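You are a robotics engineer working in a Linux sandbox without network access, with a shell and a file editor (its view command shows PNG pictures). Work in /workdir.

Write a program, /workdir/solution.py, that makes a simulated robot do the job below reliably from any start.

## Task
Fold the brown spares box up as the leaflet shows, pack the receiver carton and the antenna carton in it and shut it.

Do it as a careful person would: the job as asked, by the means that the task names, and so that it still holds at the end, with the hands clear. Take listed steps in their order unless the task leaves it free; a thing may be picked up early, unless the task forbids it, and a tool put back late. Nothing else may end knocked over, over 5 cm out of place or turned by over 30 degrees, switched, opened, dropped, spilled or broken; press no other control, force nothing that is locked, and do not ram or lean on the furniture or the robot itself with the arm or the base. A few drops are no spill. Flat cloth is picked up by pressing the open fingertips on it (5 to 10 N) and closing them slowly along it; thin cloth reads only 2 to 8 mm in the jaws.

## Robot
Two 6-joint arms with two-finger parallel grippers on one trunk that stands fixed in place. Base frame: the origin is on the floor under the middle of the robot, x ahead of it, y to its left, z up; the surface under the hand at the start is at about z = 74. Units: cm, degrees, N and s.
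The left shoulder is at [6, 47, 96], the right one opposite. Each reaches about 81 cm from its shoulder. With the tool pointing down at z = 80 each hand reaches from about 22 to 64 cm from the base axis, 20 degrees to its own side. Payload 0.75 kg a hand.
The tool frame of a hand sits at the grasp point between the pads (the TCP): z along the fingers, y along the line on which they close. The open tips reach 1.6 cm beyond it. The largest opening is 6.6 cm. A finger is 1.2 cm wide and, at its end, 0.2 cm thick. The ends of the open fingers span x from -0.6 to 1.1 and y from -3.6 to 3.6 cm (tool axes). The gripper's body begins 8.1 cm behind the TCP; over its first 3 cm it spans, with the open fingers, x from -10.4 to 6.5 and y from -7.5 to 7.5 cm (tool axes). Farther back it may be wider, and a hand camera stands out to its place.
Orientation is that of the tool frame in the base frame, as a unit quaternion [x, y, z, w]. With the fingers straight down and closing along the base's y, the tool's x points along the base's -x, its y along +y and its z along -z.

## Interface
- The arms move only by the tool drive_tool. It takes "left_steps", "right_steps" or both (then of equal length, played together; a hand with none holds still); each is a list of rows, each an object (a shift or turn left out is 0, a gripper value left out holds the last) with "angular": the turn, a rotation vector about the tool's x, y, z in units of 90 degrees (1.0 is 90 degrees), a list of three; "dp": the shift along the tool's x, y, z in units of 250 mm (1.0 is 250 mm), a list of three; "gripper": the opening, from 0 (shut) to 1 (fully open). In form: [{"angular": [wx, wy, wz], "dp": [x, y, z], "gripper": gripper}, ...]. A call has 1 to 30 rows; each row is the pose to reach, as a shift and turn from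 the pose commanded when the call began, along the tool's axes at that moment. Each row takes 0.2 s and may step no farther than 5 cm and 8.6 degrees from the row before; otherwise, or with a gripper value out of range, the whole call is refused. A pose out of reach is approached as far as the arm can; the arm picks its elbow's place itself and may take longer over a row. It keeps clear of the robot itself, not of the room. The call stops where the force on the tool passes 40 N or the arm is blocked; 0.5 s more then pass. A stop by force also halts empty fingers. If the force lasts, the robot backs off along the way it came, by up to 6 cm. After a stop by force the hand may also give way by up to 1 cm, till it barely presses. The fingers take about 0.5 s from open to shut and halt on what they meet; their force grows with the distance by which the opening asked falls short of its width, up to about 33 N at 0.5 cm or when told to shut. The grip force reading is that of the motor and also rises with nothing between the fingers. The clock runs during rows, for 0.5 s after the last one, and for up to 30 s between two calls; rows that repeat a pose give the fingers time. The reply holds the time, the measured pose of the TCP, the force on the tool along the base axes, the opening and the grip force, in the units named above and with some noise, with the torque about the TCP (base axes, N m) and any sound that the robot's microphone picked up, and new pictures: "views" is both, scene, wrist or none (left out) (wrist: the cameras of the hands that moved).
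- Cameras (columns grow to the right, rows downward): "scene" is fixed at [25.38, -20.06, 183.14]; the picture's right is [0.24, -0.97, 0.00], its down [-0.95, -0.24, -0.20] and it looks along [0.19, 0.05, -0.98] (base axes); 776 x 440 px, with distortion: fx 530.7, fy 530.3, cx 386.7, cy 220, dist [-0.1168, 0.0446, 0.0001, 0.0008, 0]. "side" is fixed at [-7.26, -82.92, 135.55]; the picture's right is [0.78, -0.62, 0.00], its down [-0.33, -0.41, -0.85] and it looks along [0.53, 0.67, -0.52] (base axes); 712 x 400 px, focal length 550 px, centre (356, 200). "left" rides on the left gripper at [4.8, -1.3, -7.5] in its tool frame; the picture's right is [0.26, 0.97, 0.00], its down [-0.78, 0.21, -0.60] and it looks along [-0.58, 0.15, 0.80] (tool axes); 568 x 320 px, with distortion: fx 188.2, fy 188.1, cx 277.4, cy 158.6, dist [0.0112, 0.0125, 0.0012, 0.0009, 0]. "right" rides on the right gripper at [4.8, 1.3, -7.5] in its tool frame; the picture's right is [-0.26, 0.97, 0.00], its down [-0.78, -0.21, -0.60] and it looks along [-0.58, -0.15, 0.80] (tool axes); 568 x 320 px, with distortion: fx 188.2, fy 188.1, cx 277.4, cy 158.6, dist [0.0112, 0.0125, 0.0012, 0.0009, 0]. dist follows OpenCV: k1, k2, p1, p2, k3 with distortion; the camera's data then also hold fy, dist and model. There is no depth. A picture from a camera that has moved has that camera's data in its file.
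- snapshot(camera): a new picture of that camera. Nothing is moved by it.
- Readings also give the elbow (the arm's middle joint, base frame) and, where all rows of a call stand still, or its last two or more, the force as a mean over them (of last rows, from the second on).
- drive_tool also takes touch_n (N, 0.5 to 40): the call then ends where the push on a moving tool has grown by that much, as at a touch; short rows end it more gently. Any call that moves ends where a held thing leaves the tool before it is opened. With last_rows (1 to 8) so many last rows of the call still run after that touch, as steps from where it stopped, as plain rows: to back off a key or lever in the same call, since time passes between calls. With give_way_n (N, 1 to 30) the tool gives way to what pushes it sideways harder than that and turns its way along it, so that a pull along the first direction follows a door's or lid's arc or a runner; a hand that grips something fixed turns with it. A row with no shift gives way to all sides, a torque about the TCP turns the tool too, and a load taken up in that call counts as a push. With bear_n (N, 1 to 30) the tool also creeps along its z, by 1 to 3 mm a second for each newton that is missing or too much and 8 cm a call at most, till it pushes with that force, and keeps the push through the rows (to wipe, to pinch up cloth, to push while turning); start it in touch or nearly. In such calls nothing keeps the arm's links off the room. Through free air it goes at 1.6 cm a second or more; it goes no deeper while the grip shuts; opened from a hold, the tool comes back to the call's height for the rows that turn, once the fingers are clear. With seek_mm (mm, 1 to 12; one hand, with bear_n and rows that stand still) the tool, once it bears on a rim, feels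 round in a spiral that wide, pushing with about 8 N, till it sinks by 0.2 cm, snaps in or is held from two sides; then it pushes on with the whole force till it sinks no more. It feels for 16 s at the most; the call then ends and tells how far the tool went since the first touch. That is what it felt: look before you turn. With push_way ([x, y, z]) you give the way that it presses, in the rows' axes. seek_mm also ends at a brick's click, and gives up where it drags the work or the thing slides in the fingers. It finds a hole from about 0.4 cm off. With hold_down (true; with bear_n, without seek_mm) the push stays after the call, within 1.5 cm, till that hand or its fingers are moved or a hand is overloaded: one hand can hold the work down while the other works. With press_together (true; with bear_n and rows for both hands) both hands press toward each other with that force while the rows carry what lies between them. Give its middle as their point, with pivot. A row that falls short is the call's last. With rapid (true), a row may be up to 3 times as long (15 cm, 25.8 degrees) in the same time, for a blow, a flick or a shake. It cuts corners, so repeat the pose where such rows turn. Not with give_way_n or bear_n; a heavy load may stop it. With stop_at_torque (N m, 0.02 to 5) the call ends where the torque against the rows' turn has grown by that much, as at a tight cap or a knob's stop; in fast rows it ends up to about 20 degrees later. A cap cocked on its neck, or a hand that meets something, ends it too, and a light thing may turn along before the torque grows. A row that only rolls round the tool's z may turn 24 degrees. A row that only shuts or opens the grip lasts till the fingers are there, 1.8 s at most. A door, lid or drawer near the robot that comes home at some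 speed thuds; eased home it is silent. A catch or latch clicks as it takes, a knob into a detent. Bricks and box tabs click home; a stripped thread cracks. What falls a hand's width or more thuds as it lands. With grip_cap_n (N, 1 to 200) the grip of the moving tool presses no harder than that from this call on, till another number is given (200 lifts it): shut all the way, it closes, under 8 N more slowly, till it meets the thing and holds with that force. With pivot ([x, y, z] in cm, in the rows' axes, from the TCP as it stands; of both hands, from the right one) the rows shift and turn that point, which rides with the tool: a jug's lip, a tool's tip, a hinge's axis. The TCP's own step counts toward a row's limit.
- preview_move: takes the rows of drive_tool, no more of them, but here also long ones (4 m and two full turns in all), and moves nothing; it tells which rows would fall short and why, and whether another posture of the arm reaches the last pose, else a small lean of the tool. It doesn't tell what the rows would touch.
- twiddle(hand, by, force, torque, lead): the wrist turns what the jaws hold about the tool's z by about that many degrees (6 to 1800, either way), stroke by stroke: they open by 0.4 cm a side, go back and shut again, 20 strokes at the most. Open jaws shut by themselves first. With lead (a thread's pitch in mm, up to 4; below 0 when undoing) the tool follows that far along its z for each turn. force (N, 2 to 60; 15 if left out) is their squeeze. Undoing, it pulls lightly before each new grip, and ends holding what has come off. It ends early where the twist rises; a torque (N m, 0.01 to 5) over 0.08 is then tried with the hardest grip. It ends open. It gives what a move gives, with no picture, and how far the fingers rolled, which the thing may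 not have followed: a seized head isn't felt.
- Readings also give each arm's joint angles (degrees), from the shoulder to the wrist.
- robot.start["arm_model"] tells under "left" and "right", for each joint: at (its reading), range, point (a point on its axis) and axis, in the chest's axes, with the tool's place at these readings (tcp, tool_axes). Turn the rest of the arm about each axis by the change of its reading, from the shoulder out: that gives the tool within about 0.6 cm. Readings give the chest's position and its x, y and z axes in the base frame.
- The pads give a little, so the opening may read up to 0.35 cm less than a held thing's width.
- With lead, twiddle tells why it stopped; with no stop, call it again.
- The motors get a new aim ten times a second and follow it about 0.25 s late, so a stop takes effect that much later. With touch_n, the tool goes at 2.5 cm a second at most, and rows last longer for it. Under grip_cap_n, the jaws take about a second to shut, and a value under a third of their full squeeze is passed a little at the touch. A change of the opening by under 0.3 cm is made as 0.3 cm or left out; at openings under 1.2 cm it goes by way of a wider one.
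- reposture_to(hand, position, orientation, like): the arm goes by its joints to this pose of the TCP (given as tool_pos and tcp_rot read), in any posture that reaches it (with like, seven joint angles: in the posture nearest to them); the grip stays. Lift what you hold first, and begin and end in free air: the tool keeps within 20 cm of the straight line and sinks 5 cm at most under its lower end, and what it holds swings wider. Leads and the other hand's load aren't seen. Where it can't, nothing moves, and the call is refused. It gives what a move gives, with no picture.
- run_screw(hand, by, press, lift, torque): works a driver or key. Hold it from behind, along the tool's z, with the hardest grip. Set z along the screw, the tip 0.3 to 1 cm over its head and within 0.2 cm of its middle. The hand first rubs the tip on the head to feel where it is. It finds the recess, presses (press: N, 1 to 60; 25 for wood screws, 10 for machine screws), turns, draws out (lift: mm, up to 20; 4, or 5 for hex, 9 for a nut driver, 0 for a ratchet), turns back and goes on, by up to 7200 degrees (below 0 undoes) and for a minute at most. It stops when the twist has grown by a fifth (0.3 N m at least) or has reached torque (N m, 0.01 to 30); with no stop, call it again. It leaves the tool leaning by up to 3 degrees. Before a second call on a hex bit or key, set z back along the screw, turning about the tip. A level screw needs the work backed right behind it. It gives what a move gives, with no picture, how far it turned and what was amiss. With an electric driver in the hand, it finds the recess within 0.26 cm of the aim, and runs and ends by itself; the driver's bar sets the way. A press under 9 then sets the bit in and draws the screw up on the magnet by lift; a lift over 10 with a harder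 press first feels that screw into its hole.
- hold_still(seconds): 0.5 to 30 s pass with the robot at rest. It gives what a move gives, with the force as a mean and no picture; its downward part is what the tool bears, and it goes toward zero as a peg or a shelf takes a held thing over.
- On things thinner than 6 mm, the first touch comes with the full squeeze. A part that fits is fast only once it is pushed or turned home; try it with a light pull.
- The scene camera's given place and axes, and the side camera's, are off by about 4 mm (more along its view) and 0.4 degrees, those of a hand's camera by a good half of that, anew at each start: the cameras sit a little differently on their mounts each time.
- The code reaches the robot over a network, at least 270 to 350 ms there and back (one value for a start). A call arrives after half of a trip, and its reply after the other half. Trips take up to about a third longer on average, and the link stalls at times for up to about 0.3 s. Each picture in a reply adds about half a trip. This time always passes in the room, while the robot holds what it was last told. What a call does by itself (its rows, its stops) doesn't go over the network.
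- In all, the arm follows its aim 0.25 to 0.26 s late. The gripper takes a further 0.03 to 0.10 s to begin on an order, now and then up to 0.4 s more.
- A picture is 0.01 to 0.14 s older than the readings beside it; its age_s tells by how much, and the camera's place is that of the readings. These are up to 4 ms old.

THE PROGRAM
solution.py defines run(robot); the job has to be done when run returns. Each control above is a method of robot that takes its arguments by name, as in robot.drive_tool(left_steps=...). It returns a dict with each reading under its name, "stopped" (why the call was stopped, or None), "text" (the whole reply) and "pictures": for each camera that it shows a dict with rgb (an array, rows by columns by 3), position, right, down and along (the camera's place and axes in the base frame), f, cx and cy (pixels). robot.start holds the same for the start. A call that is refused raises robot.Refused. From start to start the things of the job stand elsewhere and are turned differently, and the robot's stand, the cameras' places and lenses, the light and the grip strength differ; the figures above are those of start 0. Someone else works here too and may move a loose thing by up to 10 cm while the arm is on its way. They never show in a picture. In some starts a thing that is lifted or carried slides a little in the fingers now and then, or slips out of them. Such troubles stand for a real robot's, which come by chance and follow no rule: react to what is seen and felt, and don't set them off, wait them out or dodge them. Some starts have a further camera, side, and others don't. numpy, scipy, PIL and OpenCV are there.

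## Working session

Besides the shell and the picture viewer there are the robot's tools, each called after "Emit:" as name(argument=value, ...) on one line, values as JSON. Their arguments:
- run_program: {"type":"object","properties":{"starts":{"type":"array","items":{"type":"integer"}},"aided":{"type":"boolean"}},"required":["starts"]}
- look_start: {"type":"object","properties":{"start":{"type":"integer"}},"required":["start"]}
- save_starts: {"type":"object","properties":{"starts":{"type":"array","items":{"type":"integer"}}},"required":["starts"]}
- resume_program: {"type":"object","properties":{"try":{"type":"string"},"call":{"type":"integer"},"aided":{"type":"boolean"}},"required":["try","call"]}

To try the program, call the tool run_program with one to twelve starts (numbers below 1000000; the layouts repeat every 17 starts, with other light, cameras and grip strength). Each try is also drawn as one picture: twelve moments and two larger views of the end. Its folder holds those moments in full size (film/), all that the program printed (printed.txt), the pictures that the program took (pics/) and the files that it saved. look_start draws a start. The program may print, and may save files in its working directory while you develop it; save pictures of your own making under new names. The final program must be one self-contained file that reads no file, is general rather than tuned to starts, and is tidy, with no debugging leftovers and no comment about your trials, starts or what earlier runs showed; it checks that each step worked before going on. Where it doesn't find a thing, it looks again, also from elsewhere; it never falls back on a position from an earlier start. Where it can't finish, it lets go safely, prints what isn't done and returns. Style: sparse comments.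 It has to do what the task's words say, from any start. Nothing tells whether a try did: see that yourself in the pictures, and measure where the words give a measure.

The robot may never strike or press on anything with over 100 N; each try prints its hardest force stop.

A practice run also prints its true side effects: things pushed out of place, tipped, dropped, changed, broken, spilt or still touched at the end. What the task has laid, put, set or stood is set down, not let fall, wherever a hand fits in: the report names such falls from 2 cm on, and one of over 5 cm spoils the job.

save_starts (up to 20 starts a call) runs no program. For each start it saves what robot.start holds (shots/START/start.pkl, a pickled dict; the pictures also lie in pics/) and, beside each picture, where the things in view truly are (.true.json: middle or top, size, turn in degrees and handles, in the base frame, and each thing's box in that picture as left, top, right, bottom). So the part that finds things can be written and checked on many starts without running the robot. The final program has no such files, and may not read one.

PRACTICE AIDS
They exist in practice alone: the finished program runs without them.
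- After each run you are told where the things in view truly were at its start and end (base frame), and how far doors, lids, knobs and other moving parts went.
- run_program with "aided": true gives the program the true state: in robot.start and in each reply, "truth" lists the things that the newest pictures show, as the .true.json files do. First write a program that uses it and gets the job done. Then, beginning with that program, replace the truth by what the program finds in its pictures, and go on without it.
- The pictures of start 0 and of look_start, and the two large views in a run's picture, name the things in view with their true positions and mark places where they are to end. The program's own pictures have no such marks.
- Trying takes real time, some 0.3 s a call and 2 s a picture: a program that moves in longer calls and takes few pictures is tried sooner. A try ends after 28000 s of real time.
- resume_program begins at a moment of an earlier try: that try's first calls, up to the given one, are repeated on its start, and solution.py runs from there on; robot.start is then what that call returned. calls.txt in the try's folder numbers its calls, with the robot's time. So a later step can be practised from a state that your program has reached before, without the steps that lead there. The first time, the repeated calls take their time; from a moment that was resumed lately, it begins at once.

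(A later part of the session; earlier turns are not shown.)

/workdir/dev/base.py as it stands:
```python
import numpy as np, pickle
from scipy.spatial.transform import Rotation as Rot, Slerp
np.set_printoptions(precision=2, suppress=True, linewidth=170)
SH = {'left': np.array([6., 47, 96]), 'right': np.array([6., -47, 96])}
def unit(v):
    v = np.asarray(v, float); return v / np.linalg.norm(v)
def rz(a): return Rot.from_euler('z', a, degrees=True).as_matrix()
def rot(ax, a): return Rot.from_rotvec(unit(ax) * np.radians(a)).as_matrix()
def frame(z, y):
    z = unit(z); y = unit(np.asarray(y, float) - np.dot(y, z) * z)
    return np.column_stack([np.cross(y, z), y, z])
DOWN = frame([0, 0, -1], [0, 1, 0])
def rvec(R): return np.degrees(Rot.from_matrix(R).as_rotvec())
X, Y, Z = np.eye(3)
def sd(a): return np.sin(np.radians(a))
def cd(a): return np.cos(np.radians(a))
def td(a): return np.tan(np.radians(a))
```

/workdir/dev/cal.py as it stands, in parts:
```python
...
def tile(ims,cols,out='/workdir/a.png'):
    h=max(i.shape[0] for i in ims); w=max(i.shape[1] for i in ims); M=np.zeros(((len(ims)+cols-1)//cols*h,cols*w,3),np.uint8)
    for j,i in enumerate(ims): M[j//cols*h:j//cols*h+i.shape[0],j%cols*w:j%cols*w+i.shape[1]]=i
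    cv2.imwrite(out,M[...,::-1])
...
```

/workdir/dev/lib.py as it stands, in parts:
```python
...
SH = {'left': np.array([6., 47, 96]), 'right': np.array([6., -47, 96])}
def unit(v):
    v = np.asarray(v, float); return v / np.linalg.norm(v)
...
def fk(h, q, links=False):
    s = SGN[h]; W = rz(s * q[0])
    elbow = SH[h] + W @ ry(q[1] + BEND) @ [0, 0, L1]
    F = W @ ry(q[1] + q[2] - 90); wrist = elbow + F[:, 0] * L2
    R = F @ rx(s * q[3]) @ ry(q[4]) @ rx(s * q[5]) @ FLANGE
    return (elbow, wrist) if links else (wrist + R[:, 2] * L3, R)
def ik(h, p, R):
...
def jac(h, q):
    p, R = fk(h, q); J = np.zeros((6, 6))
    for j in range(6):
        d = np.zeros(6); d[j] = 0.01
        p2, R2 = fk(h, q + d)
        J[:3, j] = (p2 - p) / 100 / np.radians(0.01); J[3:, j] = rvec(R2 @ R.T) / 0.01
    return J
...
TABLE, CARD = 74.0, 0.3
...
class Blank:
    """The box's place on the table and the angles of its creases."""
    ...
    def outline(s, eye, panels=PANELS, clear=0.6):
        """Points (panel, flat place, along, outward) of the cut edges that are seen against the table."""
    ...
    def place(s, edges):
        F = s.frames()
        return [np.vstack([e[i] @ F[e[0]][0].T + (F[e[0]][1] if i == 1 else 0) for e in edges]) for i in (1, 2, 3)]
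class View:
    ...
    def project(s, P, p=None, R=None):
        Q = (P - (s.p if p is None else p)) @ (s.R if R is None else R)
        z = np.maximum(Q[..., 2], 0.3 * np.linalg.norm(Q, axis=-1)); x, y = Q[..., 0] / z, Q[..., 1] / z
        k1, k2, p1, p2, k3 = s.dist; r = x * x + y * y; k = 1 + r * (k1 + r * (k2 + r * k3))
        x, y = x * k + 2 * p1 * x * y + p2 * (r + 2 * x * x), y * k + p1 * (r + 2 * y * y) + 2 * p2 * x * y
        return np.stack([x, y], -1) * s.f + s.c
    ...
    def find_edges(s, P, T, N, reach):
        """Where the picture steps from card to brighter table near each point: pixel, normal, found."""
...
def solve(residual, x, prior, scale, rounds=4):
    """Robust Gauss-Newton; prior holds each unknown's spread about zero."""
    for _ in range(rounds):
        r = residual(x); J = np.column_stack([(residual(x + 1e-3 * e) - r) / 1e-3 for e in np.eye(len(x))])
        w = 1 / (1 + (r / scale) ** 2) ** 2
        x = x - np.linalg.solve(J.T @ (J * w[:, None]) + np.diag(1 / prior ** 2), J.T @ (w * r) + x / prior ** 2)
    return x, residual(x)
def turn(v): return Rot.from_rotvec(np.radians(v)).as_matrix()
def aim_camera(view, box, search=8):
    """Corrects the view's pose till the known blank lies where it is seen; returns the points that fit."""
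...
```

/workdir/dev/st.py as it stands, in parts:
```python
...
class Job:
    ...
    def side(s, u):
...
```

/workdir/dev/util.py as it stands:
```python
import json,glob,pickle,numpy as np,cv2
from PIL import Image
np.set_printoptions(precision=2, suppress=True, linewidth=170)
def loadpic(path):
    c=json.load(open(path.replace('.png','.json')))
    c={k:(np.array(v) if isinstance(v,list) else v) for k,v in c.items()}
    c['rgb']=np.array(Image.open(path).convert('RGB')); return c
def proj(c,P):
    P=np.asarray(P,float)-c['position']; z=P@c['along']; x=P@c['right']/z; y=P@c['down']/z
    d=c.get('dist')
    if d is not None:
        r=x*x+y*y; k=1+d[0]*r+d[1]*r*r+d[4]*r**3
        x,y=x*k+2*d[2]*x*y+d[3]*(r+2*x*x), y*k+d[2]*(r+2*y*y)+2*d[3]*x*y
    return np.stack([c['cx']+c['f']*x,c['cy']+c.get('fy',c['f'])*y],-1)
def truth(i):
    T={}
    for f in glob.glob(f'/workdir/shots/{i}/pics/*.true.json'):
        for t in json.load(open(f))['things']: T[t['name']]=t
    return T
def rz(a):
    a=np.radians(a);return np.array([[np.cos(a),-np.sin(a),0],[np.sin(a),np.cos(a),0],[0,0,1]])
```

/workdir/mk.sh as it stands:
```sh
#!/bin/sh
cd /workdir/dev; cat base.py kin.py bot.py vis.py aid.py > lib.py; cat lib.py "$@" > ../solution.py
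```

View /workdir/a.png

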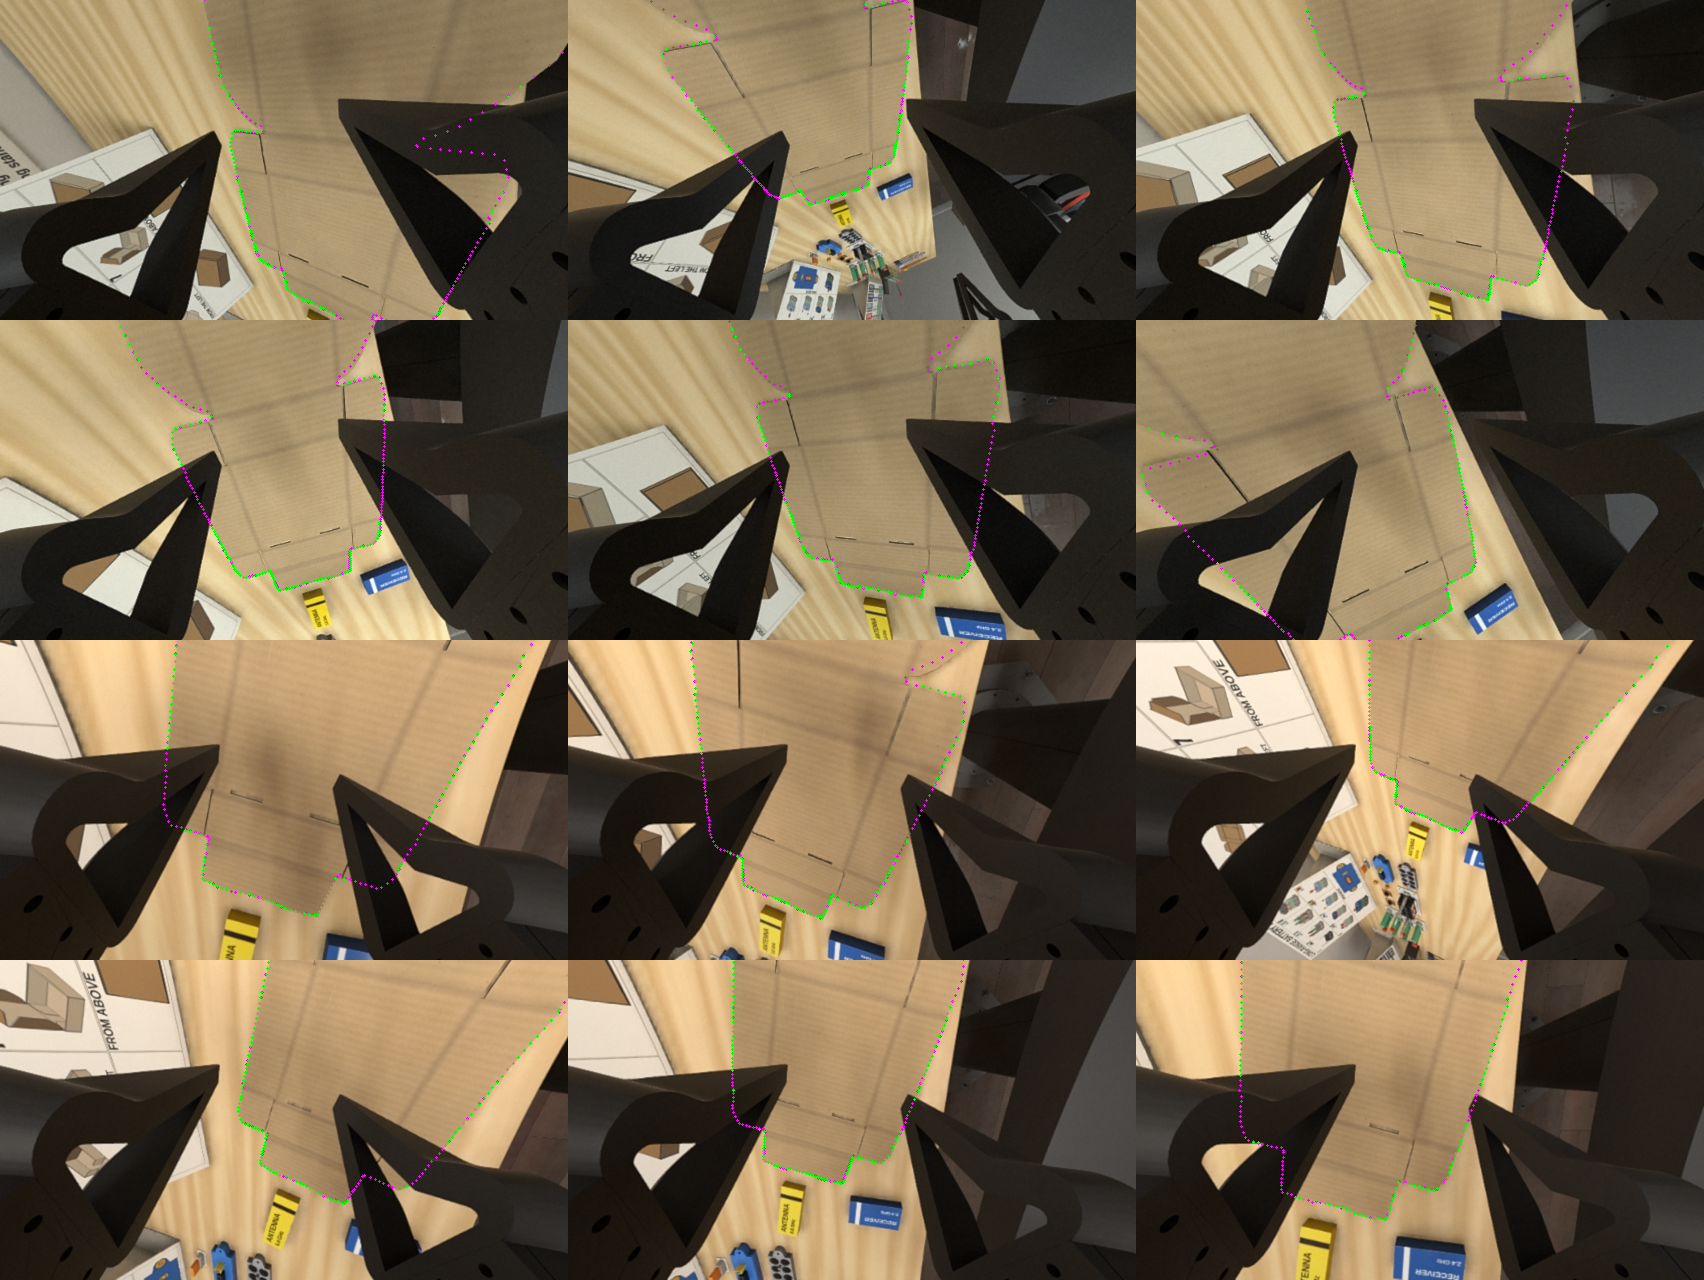

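```bash
cd /workdir; python3 dev/cal.py runs/016_start14 34.6 -10.9 158 | cut -c1-100 | awk 'NR%3==1'; cat > dev/cal2.py <<'EOF'
import sys; sys.path.insert(0,'/workdir/dev')
from lib import *
from scipy.optimize import least_squares
run=sys.argv[1]; data=pickle.load(open(run+'/cal.pkl','rb'))
def grav(h,q):
    e,w=fk(h,q,True); p,R=fk(h,q); r=unit(np.append((w-SH[h])[:2],0)); 
    ms=[((SH[h]+e)/2,0.8,1),((e+w)/2,0.8,2),(w+R[:,2]*7,0.9,5)]
    J=jac(h,q); t=np.zeros(6); org=[SH[h],SH[h],e,w,w,w]
    for j in range(6):
        for c,m,last in ms:
            if j<=last: t[j]+=J[3:,j]@np.cross((c-org[j])/100,[0,0,-9.81*m])
    return t
for h in ('right','left'):
    D=[d for d in data if d[0]==h and len(d[7])>84]
    vs=[]
    for d in D:
        v=View.__new__(View); v.f,v.c,v.dist=d[11:14]; q=ik(h,d[1],d[2]); vs.append((v,q,grav(h,q),np.sign(ik(h,*d[10])-q)))
    def campose(x,d,q,g,sg):
        dq=x[:6]+x[12:18]*g+x[18:24]*sg
        p,R=fk(h,q+dq); p=p+x[24:27]; 
        Rc=d[2].T@d[4]; pc=d[2].T@(d[3]-d[1])
        return p+R@(pc+x[6:9]),R@turn(x[9:12])@Rc,p,R
    for name,pr in (('joints+mount',[3]*6+[.25]*3+[.25]*3+[1e-4]*15),('+base',[3]*6+[.25]*6+[1e-4]*12+[1]*3),('+grav',[3]*6+[.25]*6+[2]*6+[1e-4]*6+[1]*3),('+lash',[3]*6+[.25]*6+[2]*6+[.5]*6+[1]*3),('lash only',[3]*6+[.25]*6+[1e-4]*6+[.5]*6+[1e-4]*3)):
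        pr=np.array(pr)
        def res(x):
            return np.concatenate([np.sum((v.project(d[7],*campose(x,d,q,g,sg)[:2])-d[8])*d[9],1) for d,(v,q,g,sg) in zip(D,vs)]+[x/pr*2])
        x=least_squares(res,np.zeros(27),x_scale=pr,max_nfev=12).x; r=res(x)[:-27]
        print(h,len(D),name,'rms %.2f'%r.std(),'dq',x[:6],'mount',x[6:12],'g',x[12:18],'lash',x[18:24],'base',x[24:])
EOF
python3 dev/cal2.py runs/016_start10;python3 dev/cal2.py runs/016_start14
```

```text
3 r 96 0.33 tip [-0.07  0.23 -0.12] rot(tool) [ 1.3 -0.2 -1.9] q [ 43.  27.  89.   8.  81. -25.]
13 r 120 0.27 tip [-0.01  0.37  0.03] rot(tool) [ 1.  -0.6 -2.4] q [ 42.  -7. 124. -21.  57. -16.]
21 r 131 0.33 tip [ 0.04  0.22 -0.04] rot(tool) [ 1.1 -0.1 -2.2] q [ 31.  15. 113.  -0.  63. -36.]
28 r 104 0.35 tip [-0.2   0.53  0.06] rot(tool) [ 1.1 -0.3 -2.2] q [ 57.  15. 116. -30.  60.   5.]
36 r 108 0.28 tip [ 0.03  0.24 -0.03] rot(tool) [ 0.7 -0.8 -2.5] q [ 44. -11. 126.  -9.  47. -17.]
45 r 124 0.28 tip [-0.12  0.09 -0.11] rot(tool) [ 1.   0.2 -2.3] q [ 27.  -1. 118.  32.  58. -60.]
55 l 76 0.34 tip [0.28 0.44 0.64] rot(tool) [-1.   1.8 -2.6] q [ 60.  45.  56.   8.  62. 126.]
63 l 82 0.44 tip [0.4  0.81 0.7 ] rot(tool) [-0.6  2.2 -3. ] q [ 58.  49.  54.  12.  55. 123.]
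71 l 87 0.35 tip [0.32 0.57 0.6 ] rot(tool) [-1.2  1.8 -3. ] q [ 61.  43.  56.   6.  61. 129.]
78 l 83 0.45 tip [0.4  0.75 0.68] rot(tool) [-0.5  1.9 -3. ] q [ 60.  53.  51.  10.  53. 126.]
86 l 73 0.34 tip [0.5  0.52 0.8 ] rot(tool) [-0.5  2.  -2.7] q [ 58.  52.  53.  18.  58. 120.]
95 l 71 0.29 tip [0.32 0.13 0.78] rot(tool) [-1.1  1.6 -2.3] q [ 61.  53.  49.  13.  65. 126.]
scene 179 0.32609404475942577 [ 1.54 -1.65  0.11] [0.59 0.99 0.24] 0.1144411563873291
right 12 joints+mount rms 0.54 dq [ 1.59  0.59 -0.7  -4.27  0.66 -0.75] mount [-0.24  0.04 -0.03 -0.17  0.01 -0.01] g [-0. -0. -0. -0.  0.  0.] lash [-0. -0.  0. -0. -0. -0.] base [0. 0. 0.]
right 12 +base rms 0.51 dq [ 1.49  0.22 -0.19 -4.28  0.56 -0.85] mount [-0.22 -0.   -0.02 -0.2  -0.   -0.01] g [ 0. -0. -0.  0. -0.  0.] lash [ 0.  0.  0.  0. -0. -0.] base [ 0.04  0.24 -0.05]
right 12 +grav rms 0.50 dq [ 1.54  0.88 -0.4  -4.3   0.59 -0.79] mount [-0.2  -0.    0.   -0.2  -0.05 -0.01] g [ 0.   -0.04 -0.04 -0.04 -0.14  0.  ] lash [ 0. -0.  0.  0. -0. -0.] base [-0.01  0.14  0.07]
right 12 +lash rms 0.50 dq [ 1.54  0.88 -0.46 -4.31  0.6  -0.79] mount [-0.2  -0.   -0.   -0.21 -0.05 -0.01] g [ 0.   -0.04 -0.03 -0.02 -0.14  0.  ] lash [-0.01  0.    0.    0.01 -0.02 -0.01] base [-0.01  0.13  0.04]
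right 12 lash only rms 0.53 dq [ 1.57  0.65 -0.74 -4.21  0.66 -0.8 ] mount [-0.23  0.02 -0.06 -0.17  0.01 -0.01] g [ 0. -0. -0. -0.  0. -0.] lash [-0.03 -0.02  0.01  0.    0.01 -0.07] base [0. 0. 0.]
left 15 joints+mount rms 0.51 dq [ 0.3  -0.33  0.5  -0.97 -0.64 -2.43] mount [ 0.09 -0.17 -0.02 -0.35 -0.18  0.03] g [ 0.  0.  0.  0. -0. -0.] lash [-0.  0.  0. -0. -0. -0.] base [-0.  0.  0.]
left 15 +base rms 0.48 dq [ 0.16 -0.02  0.45 -0.97 -0.83 -2.56] mount [ 0.09 -0.14  0.03 -0.34 -0.17  0.03] g [ 0.  0.  0. -0.  0. -0.] lash [-0. -0.  0.  0. -0.  0.] base [-0.13 -0.07  0.3 ]
left 15 +grav rms 0.47 dq [ 0.15 -0.49  0.59 -0.97 -0.82 -2.57] mount [ 0.1  -0.13  0.04 -0.32 -0.17  0.03] g [-0.    0.03  0.02  0.05  0.08 -0.  ] lash [-0. -0.  0. -0. -0.  0.] base [-0.08 -0.14  0.21]
left 15 +lash rms 0.47 dq [ 0.13 -0.52  0.63 -0.97 -0.83 -2.59] mount [ 0.1  -0.13  0.02 -0.33 -0.17  0.03] g [0.   0.03 0.02 0.07 0.   0.  ] lash [-0.   -0.   -0.    0.   -0.01  0.02] base [-0.09 -0.16  0.17]
left 15 lash only rms 0.51 dq [ 0.3  -0.36  0.52 -0.97 -0.65 -2.44] mount [ 0.09 -0.16 -0.01 -0.35 -0.17  0.03] g [-0.  0.  0.  0. -0. -0.] lash [ 0.    0.01 -0.   -0.01 -0.02 -0.  ] base [-0.  0.  0.]
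right 14 joints+mount rms 0.42 dq [ 0.37  0.19 -0.09 -0.68 -0.58 -1.57] mount [ 0.01  0.14 -0.01  0.11 -0.12 -0.02] g [-0.  0. -0. -0. -0. -0.] lash [-0.  0.  0.  0. -0. -0.] base [-0. -0.  0.]
right 14 +base rms 0.41 dq [ 0.27  0.33 -0.22 -0.71 -0.58 -1.64] mount [ 0.01  0.13 -0.01  0.1  -0.1  -0.02] g [-0.  0.  0. -0. -0.  0.] lash [-0.  0.  0.  0. -0. -0.] base [-0.12  0.02  0.07]
right 14 +grav rms 0.40 dq [ 0.26  0.15 -0.15 -0.72 -0.56 -1.65] mount [ 0.01  0.12 -0.07  0.1  -0.09 -0.02] g [ 0.    0.01 -0.   -0.12 -0.13  0.  ] lash [-0.  0.  0.  0. -0. -0.] base [-0.11  0.05 -0.04]
right 14 +lash rms 0.40 dq [ 0.26  0.26 -0.3  -0.74 -0.53 -1.64] mount [ 0.02  0.13 -0.08  0.11 -0.11 -0.02] g [ 0.    0.    0.01 -0.11 -0.13  0.  ] lash [-0.01  0.    0.    0.01 -0.01 -0.04] base [-0.15  0.03 -0.06]
right 14 lash only rms 0.41 dq [ 0.39  0.19 -0.08 -0.69 -0.59 -1.54] mount [ 0.02  0.14 -0.03  0.1  -0.11 -0.02] g [-0.  0.  0.  0. -0. -0.] lash [-0.01  0.02 -0.01  0.01 -0.02 -0.03] base [-0. -0.  0.]
left 9 joints+mount rms 0.46 dq [-1.21 -0.03  0.22  3.08 -0.09  0.09] mount [-0.01 -0.18 -0.7  -0.32 -0.06  0.01] g [-0.  0.  0.  0. -0. -0.] lash [-0.  0. -0. -0.  0. -0.] base [-0.  0. -0.]
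left 9 +base rms 0.46 dq [-1.36 -0.18  0.14  3.09 -0.03 -0.09] mount [-0.04 -0.15 -0.63 -0.29 -0.03  0.01] g [-0.  0. -0.  0. -0. -0.] lash [-0.  0. -0. -0.  0. -0.] base [-0.22  0.04 -0.16]
left 9 +grav rms 0.45 dq [-1.61 -0.97  0.78  3.16  0.09 -0.36] mount [-0.06 -0.09 -0.53 -0.22 -0.03  0.01] g [ 0.    0.03 -0.04  0.61 -0.42 -0.  ] lash [-0.  0. -0. -0.  0. -0.] base [-0.36 -0.21 -0.31]
left 9 +lash rms 0.42 dq [-1.54  0.18 -0.03  2.97 -0.09 -0.17] mount [-0.02 -0.04 -0.42 -0.19 -0.01  0.  ] g [-0.   -0.04  0.02  0.31 -0.24  0.  ] lash [-0.07  0.   -0.06 -0.07 -0.08 -0.11] base [-0.57  0.09 -0.02]
left 9 lash only rms 0.44 dq [-1.18 -0.11  0.35  3.04 -0.19  0.13] mount [ 0.01 -0.13 -0.68 -0.28 -0.04  0.01] g [ 0.  0.  0.  0. -0. -0.] lash [-0.04  0.02 -0.01 -0.04 -0.01 -0.04] base [-0.  0. -0.]
```

```bash
cd /workdir
python3 - <<'EOF'
import sys; sys.path.insert(0,'dev')
from util import *
for i in range(17):
    T=truth(i); b=T['brown spares box']
    s=f"{i} box {b['centre'][:2]} {b['yaw']}"
    for n in T:
        if 'carton' in n or 'leaflet' in n.lower() or 'shirt' in n.lower() or n=='grey cell spacer': s+=f" | {n[:7]} {T[n].get('centre',T[n].get('top'))[:2]} {T[n].get('yaw')}"
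    print(s)
EOF
```

```text
0 box [45.5, -20.2] -155.0 | receive [38.3, 13.6] 153.0 | antenna [53.7, 14.5] 139.0
1 box [31.5, -18.0] -158.0 | receive [28.6, 20.9] -101.0 | antenna [39.1, 15.0] 54.0 | box lea [64.9, -13.7] -97.0
2 box [47.4, -14.1] -164.0 | receive [35.0, 14.5] 133.0 | antenna [45.8, 18.1] -105.0 | grey ce [54.0, 38.5] -90.0
3 box [37.5, -23.3] 169.0 | receive [28.2, 14.7] -81.0 | antenna [43.1, 16.7] -75.0 | grey ce [49.0, 33.5] -90.0 | box lea [66.0, -17.5] -90.0
4 box [47.3, -31.6] 166.0 | receive [34.9, 8.1] -129.0 | antenna [45.0, 4.9] 84.0 | grey ce [54.0, 28.5] -90.0
5 box [49.6, -15.7] 179.0 | receive [38.9, 11.6] 9.0 | antenna [53.1, 12.2] -152.0
6 box [40.8, -3.2] 145.0 | receive [31.0, 24.7] 65.0 | antenna [43.6, 30.9] -27.0 | grey ce [49.0, 48.5] -90.0
7 box [46.0, -11.4] -175.0 | receive [38.5, 20.7] -95.0 | antenna [50.5, 18.5] 127.0 | grey ce [54.0, 38.5] -90.0
8 box [35.1, -14.1] -164.0 | receive [30.6, 17.0] -62.0 | antenna [41.8, 20.4] -101.0 | grey ce [49.0, 38.5] -90.0
9 box [33.4, -16.7] 155.0 | receive [33.4, 16.0] -8.0 | antenna [39.6, 7.6] 2.0
10 box [40.5, 1.8] 164.0 | receive [33.3, 29.1] -5.0 | antenna [49.5, 30.0] -103.0
11 box [39.7, -22.0] 168.0 | receive [33.0, 17.8] 72.0 | antenna [43.0, 18.7] -116.0 | grey ce [49.0, 38.5] -90.0 | box lea [66.7, -6.4] -97.0
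12 box [33.3, -8.1] 145.0 | receive [25.2, 24.2] -62.0 | antenna [36.9, 29.8] 119.0 | grey ce [44.0, 48.5] -90.0
13 box [42.0, -10.6] 151.0 | receive [38.2, 15.1] 54.0 | antenna [61.6, 17.6] -127.0
14 box [34.6, -10.9] 158.0 | receive [28.8, 16.6] 61.0 | antenna [42.6, 17.2] 126.0
15 box [38.7, -27.5] 165.0 | receive [31.3, 11.1] 61.0 | antenna [44.9, 13.2] 51.0
16 box [35.4, -11.6] 152.0 | receive [29.6, 16.3] -32.0 | antenna [41.7, 23.9] -109.0
```

```bash
cd /workdir; cp dev/bot.py dev/bot_old.py; cat > dev/bot.py <<'EOF'
PLAY = np.array([.2, .52, .46, .25, .12, .2])
STIFF = np.array([73, 250, 220, 75, 95, 16.])
class Stopped(Exception): pass
class Bot:
    """Moves the arms in true coordinates: joint errors, play and give are allowed for."""
    def __init__(s, robot):
        s.robot = robot; s.last = dict(robot.start); s.log = []
        s.dq = {h: np.zeros(6) for h in SH}
        s.side = {h: np.zeros(6) for h in SH}
        s.cmd, s.aim = {}, {}
        for h in SH: s.settle(h)
        s.keep('start', {}, robot.start)
    def keep(s, name, args, r):
        d = {k: v for k, v in r.items() if k != 'pictures'}
        d['cams'] = {c: {k: v for k, v in p.items() if k != 'rgb'} for c, p in (r.get('pictures') or {}).items()}
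        s.log.append((name, args, d, dict(s.cmd), dict(s.aim), dict(s.dq)))
    def save(s): pickle.dump(s.log, open('log.pkl', 'wb'))
    def read(s, h):
        return np.array(s.last[h + '_tool_pos'], float), Rot.from_quat(s.last[h + '_tcp_rot']).as_matrix()
    def pose(s, h): return fk(h, ik(h, *s.read(h)) + s.dq[h])
    def settle(s, h): s.cmd[h] = s.read(h); s.aim[h] = s.pose(h) + (np.zeros(3),)
    def correct(s, h, dq):
        s.aim[h] = fk(h, ik(h, *s.aim[h][:2]) + dq - s.dq[h]) + s.aim[h][2:]; s.dq[h] = dq
    def call(s, name, **kw):
        r = getattr(s.robot, name)(**kw); s.last.update(r)
        s.keep(name, kw, r)
        return r
    def dense(s, h, way, v, w, df):
        p0, R0, F0 = s.aim[h]; out = []
        for p, R, *more in way:
            o = more[0] if more else {}
            p = np.asarray(p, float); rv = rvec(R0.T @ R); F = np.asarray(o.get('F', (0, 0, 0)), float)
            n = o.get('n') or max(1, int(np.ceil(max(np.linalg.norm(p - p0) / o.get('v', v), np.linalg.norm(rv) / w, np.linalg.norm(F - F0) / df))))
            for i in range(1, n + 1):
                out.append((p0 + (p - p0) * i / n, R0 @ Rot.from_rotvec(np.radians(rv) * i / n).as_matrix(), F0 + (F - F0) * i / n, o.get('g')))
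            p0, R0, F0 = p, R, F
        return out
    def order(s, h, p, R, F):
        p0, R0, F0 = s.aim[h]; q0 = ik(h, p0, R0); q = ik(h, p, R); J = jac(h, q)[:3]
        dq = q - q0; dt = J.T @ (F - F0)
        s.side[h] = np.clip(s.side[h] + dq / 0.15 + np.degrees(dt / STIFF) / 0.3 * (np.abs(dq) < 0.1), -1, 1)
        s.aim[h] = (p, R, F)
        return fk(h, q - s.dq[h] + PLAY * s.side[h] + np.degrees(J.T @ F / STIFF))
    def go(s, v=3.0, w=6.0, df=4.0, hold=0, left=None, right=None, free=False, **kw):
        P = {h: s.dense(h, way, v, w, df) for h, way in (('left', left), ('right', right)) if way}
        n = max(len(x) for x in P.values()) + hold
        for h in P: P[h] += [P[h][-1]] * (n - len(P[h]))
        for k in range(0, n, 24):
            args = dict(kw)
            for h in P:
                p0, R0 = s.cmd[h]; rows = []
                for p, R, F, g in P[h][k:k + 24]:
                    p, R = s.order(h, p, R, F)
                    row = {'dp': (R0.T @ (p - p0) / 25).tolist(), 'angular': (rvec(R0.T @ R) / 90).tolist()}
                    if g is not None: row['gripper'] = float(g)
                    rows.append(row)
                args[h + '_steps'] = rows; s.cmd[h] = (p, R)
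            r = s.call('drive_tool', **args)
            odd = [l for l in r['text'].split('\n') if 'reach' in l or 'sound' in l or 'heard' in l]
            if odd: print(f'  [{len(s.log) - 1}] NOTE', odd)
            if r['stopped']:
                for h in P: s.settle(h)
                raise Stopped(r['stopped'])
        for h in P:
            if free is True or free == h:
                s.cmd[h] = fk(h, ik(h, *s.cmd[h]) + 0.8 * (ik(h, *s.pose(h)) - ik(h, *s.aim[h][:2])))
        return r
EOF
cat > dev/eyes.py <<'EOF'
STEP = 0.25
GRID = np.stack(np.meshgrid(np.arange(0, 85, STEP), np.arange(-70, 65, STEP), TABLE, indexing='ij'), -1)[:, :, 0]
def cell(P): return (np.asarray(P)[..., :2] - GRID[0, 0, :2]) / STEP
class Map:
    """A picture laid out on the table's plane, in colours relative to the wood's."""
    def __init__(s, view, height=0):
        uv = view.project(GRID + height * Z).astype(np.float32)
        rgb = cv2.remap(cv2.GaussianBlur(view.rgb, (0, 0), 0.7), uv[..., 0], uv[..., 1], cv2.INTER_LINEAR)
        s.seen = rgb.sum(-1) > 0; L = np.log(rgb + 8)
        C = np.stack([np.log(rgb[..., 0] + rgb[..., 1] + 20), L[..., 0] - L[..., 1], L[..., 1] - L[..., 2]], -1)
        pool = C[s.seen & (abs(GRID[..., 0] - 42) < 12) & (abs(GRID[..., 1]) < 50)]
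        s.lum, s.red, s.yellow = (C - np.median(pool[pool[:, 0] >= np.percentile(pool[:, 0], 65)], 0)).transpose(2, 0, 1)
        s.warm = s.seen & (abs(s.red) < 0.2) & (abs(s.yellow) < 0.2) & (s.lum > -0.8)
def search_box(view, box, yaws, reach):
    """The box's place, within reach of where it was, at which its outline meets the most edges."""
    M = Map(view); L = cv2.GaussianBlur(M.lum, (0, 0), 1.6)
    G = np.stack(np.gradient(L), -1); size = np.linalg.norm(G, axis=-1, keepdims=True)
    G = (G / np.maximum(size, 0.03) * cv2.erode(M.warm.astype(np.uint8), np.ones((7, 7)))[..., None]).astype(np.float32)
    near = np.linalg.norm(GRID - box.c, axis=-1) < reach; found = []
    for yaw in yaws:
        b = Blank(box.x, box.y, yaw, box.fold); P, T, N = b.place(b.outline(view.p))
        flat = lambda P: view.p + (P - view.p) * ((TABLE - view.p[2]) / (P[:, 2] - view.p[2]))[:, None]
        n = np.cross(flat(P + T) - flat(P), Z); n *= (np.sign(np.sum(n * (flat(P + 0.1 * N) - flat(P)), 1)) / np.linalg.norm(n, axis=1))[:, None]
        ij = np.round((flat(P) - b.c)[:, :2] / STEP).astype(int); r = np.abs(ij).max()
        K = np.zeros((2 * r + 1, 2 * r + 1, 2), np.float32); K[ij[:, 0] + r, ij[:, 1] + r] = n[:, :2]
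        S = near * sum(cv2.filter2D(G[..., i], -1, K[..., i], borderType=cv2.BORDER_CONSTANT) for i in (0, 1))
        i = np.unravel_index(np.argmax(S), S.shape); found.append((S[i] / len(P), *GRID[i][:2], yaw))
    score, x, y, yaw = max(found)
    return Blank(x, y, yaw, box.fold), score
def fit_box(views, box, creases=(), reaches=(5, 3, 2)):
    """Refines the box's place and the named creases on the views; also gives the share of the outline that fits."""
    for reach in reaches:
        seen = []; total = 0
        for v in views:
            edges = box.outline(v.p); uv, n, ok = v.find_edges(*box.place(edges), reach)
            seen.append((v, edges, uv, n, ok)); total += len(ok)
        def moved(x): return Blank(box.x + x[0], box.y + x[1], box.yaw + x[2], {**box.fold, **{k: box.fold.get(k, 0) + a for k, a in zip(creases, x[3:])}})
        def residual(x):
            b = moved(x)
            return np.concatenate([np.sum((v.project(b.place(e)[0]) - uv) * n, 1)[ok] for v, e, uv, n, ok in seen])
        x, r = solve(residual, np.zeros(3 + len(creases)), np.array([1, 1, 2] + [5.] * len(creases)), reach / 2, 3)
        box = moved(x)
    return box, np.sum(abs(r) < 1) / total
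SPREAD = {'scene': [.4] * 6, 'left': [.2] * 3 + [.25] * 3 + [1.5, 1, 1, 3, 3, 3]}
SPREAD['right'] = SPREAD['left']
class Eyes:
    """The cameras, with the errors of their mounts and of the arms' joints."""
    def __init__(s, bot):
        s.bot = bot; s.error = {c: np.zeros(len(p)) for c, p in SPREAD.items()}; s.marks = []; s.places = []
    def placed(s, v, e):
        if v.cam == 'scene': return v.given[0] + e[:3], v.given[1] @ turn(e[3:])
        p, R = fk(v.cam, v.q + e[6:])
        return p + R @ (v.given[0] + e[:3]), R @ turn(e[3:6]) @ v.given[1]
    def take(s, cam):
        v = View(s.bot.call('snapshot', camera=cam)['pictures'][cam]); v.cam = cam; v.given = v.p, v.R
        if cam != 'scene':
            p, R = s.bot.read(cam); v.q = ik(cam, p, R); v.given = R.T @ (v.p - p), R.T @ v.R
        v.p, v.R = s.placed(v, s.error[cam])
        return v
    def calibrate(s, views, box):
        """Fits the errors to these views of the flat blank, and to earlier ones; returns the blank's place."""
        marks = []; s.places.append([box.x, box.y, box.yaw]); i = len(s.places) - 1
        for v in views:
            P, uv, n, r = aim_camera(v, box, 0 if v.cam == 'scene' else 3 if s.error[v.cam].any() else 8)
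            if len(r) > 45: marks.append((v, i, (P - box.c) @ box.R, uv, n))
        s.adjust(s.marks + marks, 6)
        box = Blank(*s.places[i]); marks = []
        for v in views:
            v.p, v.R = s.placed(v, s.error[v.cam])
            P, T, N = box.place(box.outline(v.p)); uv, n, ok = v.find_edges(P, T, N, 3)
            marks.append((v, i, (P[ok] - box.c) @ box.R, uv[ok], n[ok]))
        s.marks += marks; r = s.adjust(s.marks, 1.2)
        for h in SH: s.bot.correct(h, s.error[h][6:])
        print('calibrated', [len(m[2]) for m in marks], np.mean(abs(r) < 1).round(2), *s.error.values(), sep='\n  ')
        return Blank(*s.places[i])
    def adjust(s, marks, scale):
        def unpack(x): return dict(zip(SPREAD, np.split(x[:30], [6, 18]))), start + x[30:].reshape(-1, 3)
        def residual(x):
            error, places = unpack(x); out = []
            for v, i, P, uv, n in marks:
                b = Blank(*places[i])
                out.append(np.sum((v.project(P @ b.R.T + b.c, *s.placed(v, error[v.cam])) - uv) * n, 1))
            return np.concatenate(out) / 2
        start = np.array(s.places)
        x, r = solve(residual, np.concatenate([*s.error.values(), 0 * start.ravel()]),
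                     np.concatenate([*SPREAD.values(), 3 + 0 * start.ravel()]), scale / 2, 6)
        s.error, places = unpack(x); s.places = list(places)
        return 2 * r
EOF
sed -i 's/cat base.py kin.py bot.py vis.py aid.py/cat base.py kin.py bot.py vis.py eyes.py aid.py/' mk.sh; ./mk.sh st.py
cat > dev/t.py <<'EOF'
import sys,time; sys.path.insert(0,'/workdir/dev')
from lib import *
from util import loadpic,truth
from cal import draw,tile
ims=[]
for i in range(17):
    v=View(loadpic(f'/workdir/shots/{i}/pics/000_scene.png')); T=truth(i)['brown spares box']; t=time.time()
    b,sc=search_box(v,Blank(40,-12,0),np.arange(0,360,3),45); t=time.time()-t
    b2,q=fit_box([v],b)
    print(i,np.array([b.x,b.y,b.yaw]),round(sc,2),np.array([b2.x-T['centre'][0],b2.y-T['centre'][1],(b2.yaw-T['yaw']+180)%360-180]),round(q,2),round(t,1))
    M=Map(v); ims.append(np.dstack([M.warm*200,np.clip(M.lum*200+200,0,255),np.clip(M.yellow*300+128,0,255)]).astype(np.uint8)[::-1,::-1])
tile(ims[:12],4)
EOF
python3 dev/t.py
```

```text
0 [ 45.75 -20.25 204.  ] 0.68 [-0.04 -0.22  0.28] 0.78 3.3
1 [ 32.25 -17.25 201.  ] 0.36 [0.6  0.72 0.21] 0.51 3.1
2 [ 47.  -13.5 195. ] 0.53 [-0.46  0.54  0.11] 0.65 3.1
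3 [ 38.5  -23.25 168.  ] 0.42 [0.96 0.1  0.56] 0.56 3.1
4 [ 47.   -32.25 165.  ] 0.8 [-0.44 -0.63 -0.66] 0.79 3.1
5 [ 49.5  -15.25 180.  ] 0.6 [-0.06  0.36 -0.41] 0.66 3.0
6 [ 40.5  -3.  144. ] 0.38 [-0.5   0.31  0.42] 0.42 3.0
7 [ 45.5  -12.25 186.  ] 0.61 [-0.43 -0.74 -0.03] 0.71 3.0
8 [ 35. -14. 195.] 0.72 [-0.39  0.1   0.26] 0.82 3.2
9 [ 33.5 -17.  156. ] 0.53 [ 0.07 -0.2   0.14] 0.55 3.0
10 [ 39.75   1.75 165.  ] 0.58 [-0.72 -0.21  0.05] 0.69 3.1
11 [ 40. -21. 168.] 0.78 [0.09 0.89 0.42] 0.85 3.0
12 [ 33.   -8.5 147. ] 0.46 [-0.23 -0.47  0.41] 0.55 3.2
13 [ 43.5  -11.25 150.  ] 0.49 [ 1.45 -0.61  0.42] 0.56 3.1
14 [ 34.75 -10.5  159.  ] 0.4 [ 0.33  0.46 -0.12] 0.51 3.2
15 [ 39.75 -29.   165.  ] 0.76 [ 1.06 -1.47  0.78] 0.83 3.0
16 [ 35.25 -12.   153.  ] 0.59 [-0.2  -0.41  0.55] 0.65 3.2
```

```bash
cd /workdir; cat > dev/t.py <<'EOF'
import sys,time; sys.path.insert(0,'/workdir/dev')
from lib import *
from util import loadpic,truth
from cal import draw,tile
ims=[]
for i in range(17):
    v=View(loadpic(f'/workdir/shots/{i}/pics/000_scene.png')); M=Map(v)
    uv=v.project(GRID).astype(np.float32); im=cv2.remap(v.rgb,uv[...,0],uv[...,1],cv2.INTER_LINEAR).astype(np.uint8)
    c,_=cv2.findContours(M.warm.astype(np.uint8),cv2.RETR_LIST,cv2.CHAIN_APPROX_NONE); cv2.drawContours(im,c,-1,(255,0,255),1)
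    for x in range(20,80,10): im[int(x/STEP),::4]=(0,255,255)
    for y in range(-60,61,20): im[::4,int((y+70)/STEP)]=(0,255,255)
    im=im[::-1,::-1][20:300].copy(); cv2.putText(im,str(i),(5,20),0,.7,(0,255,0),2); ims.append(im)
tile(ims,4)
EOF
python3 dev/t.py
```

```text
(no output)
```

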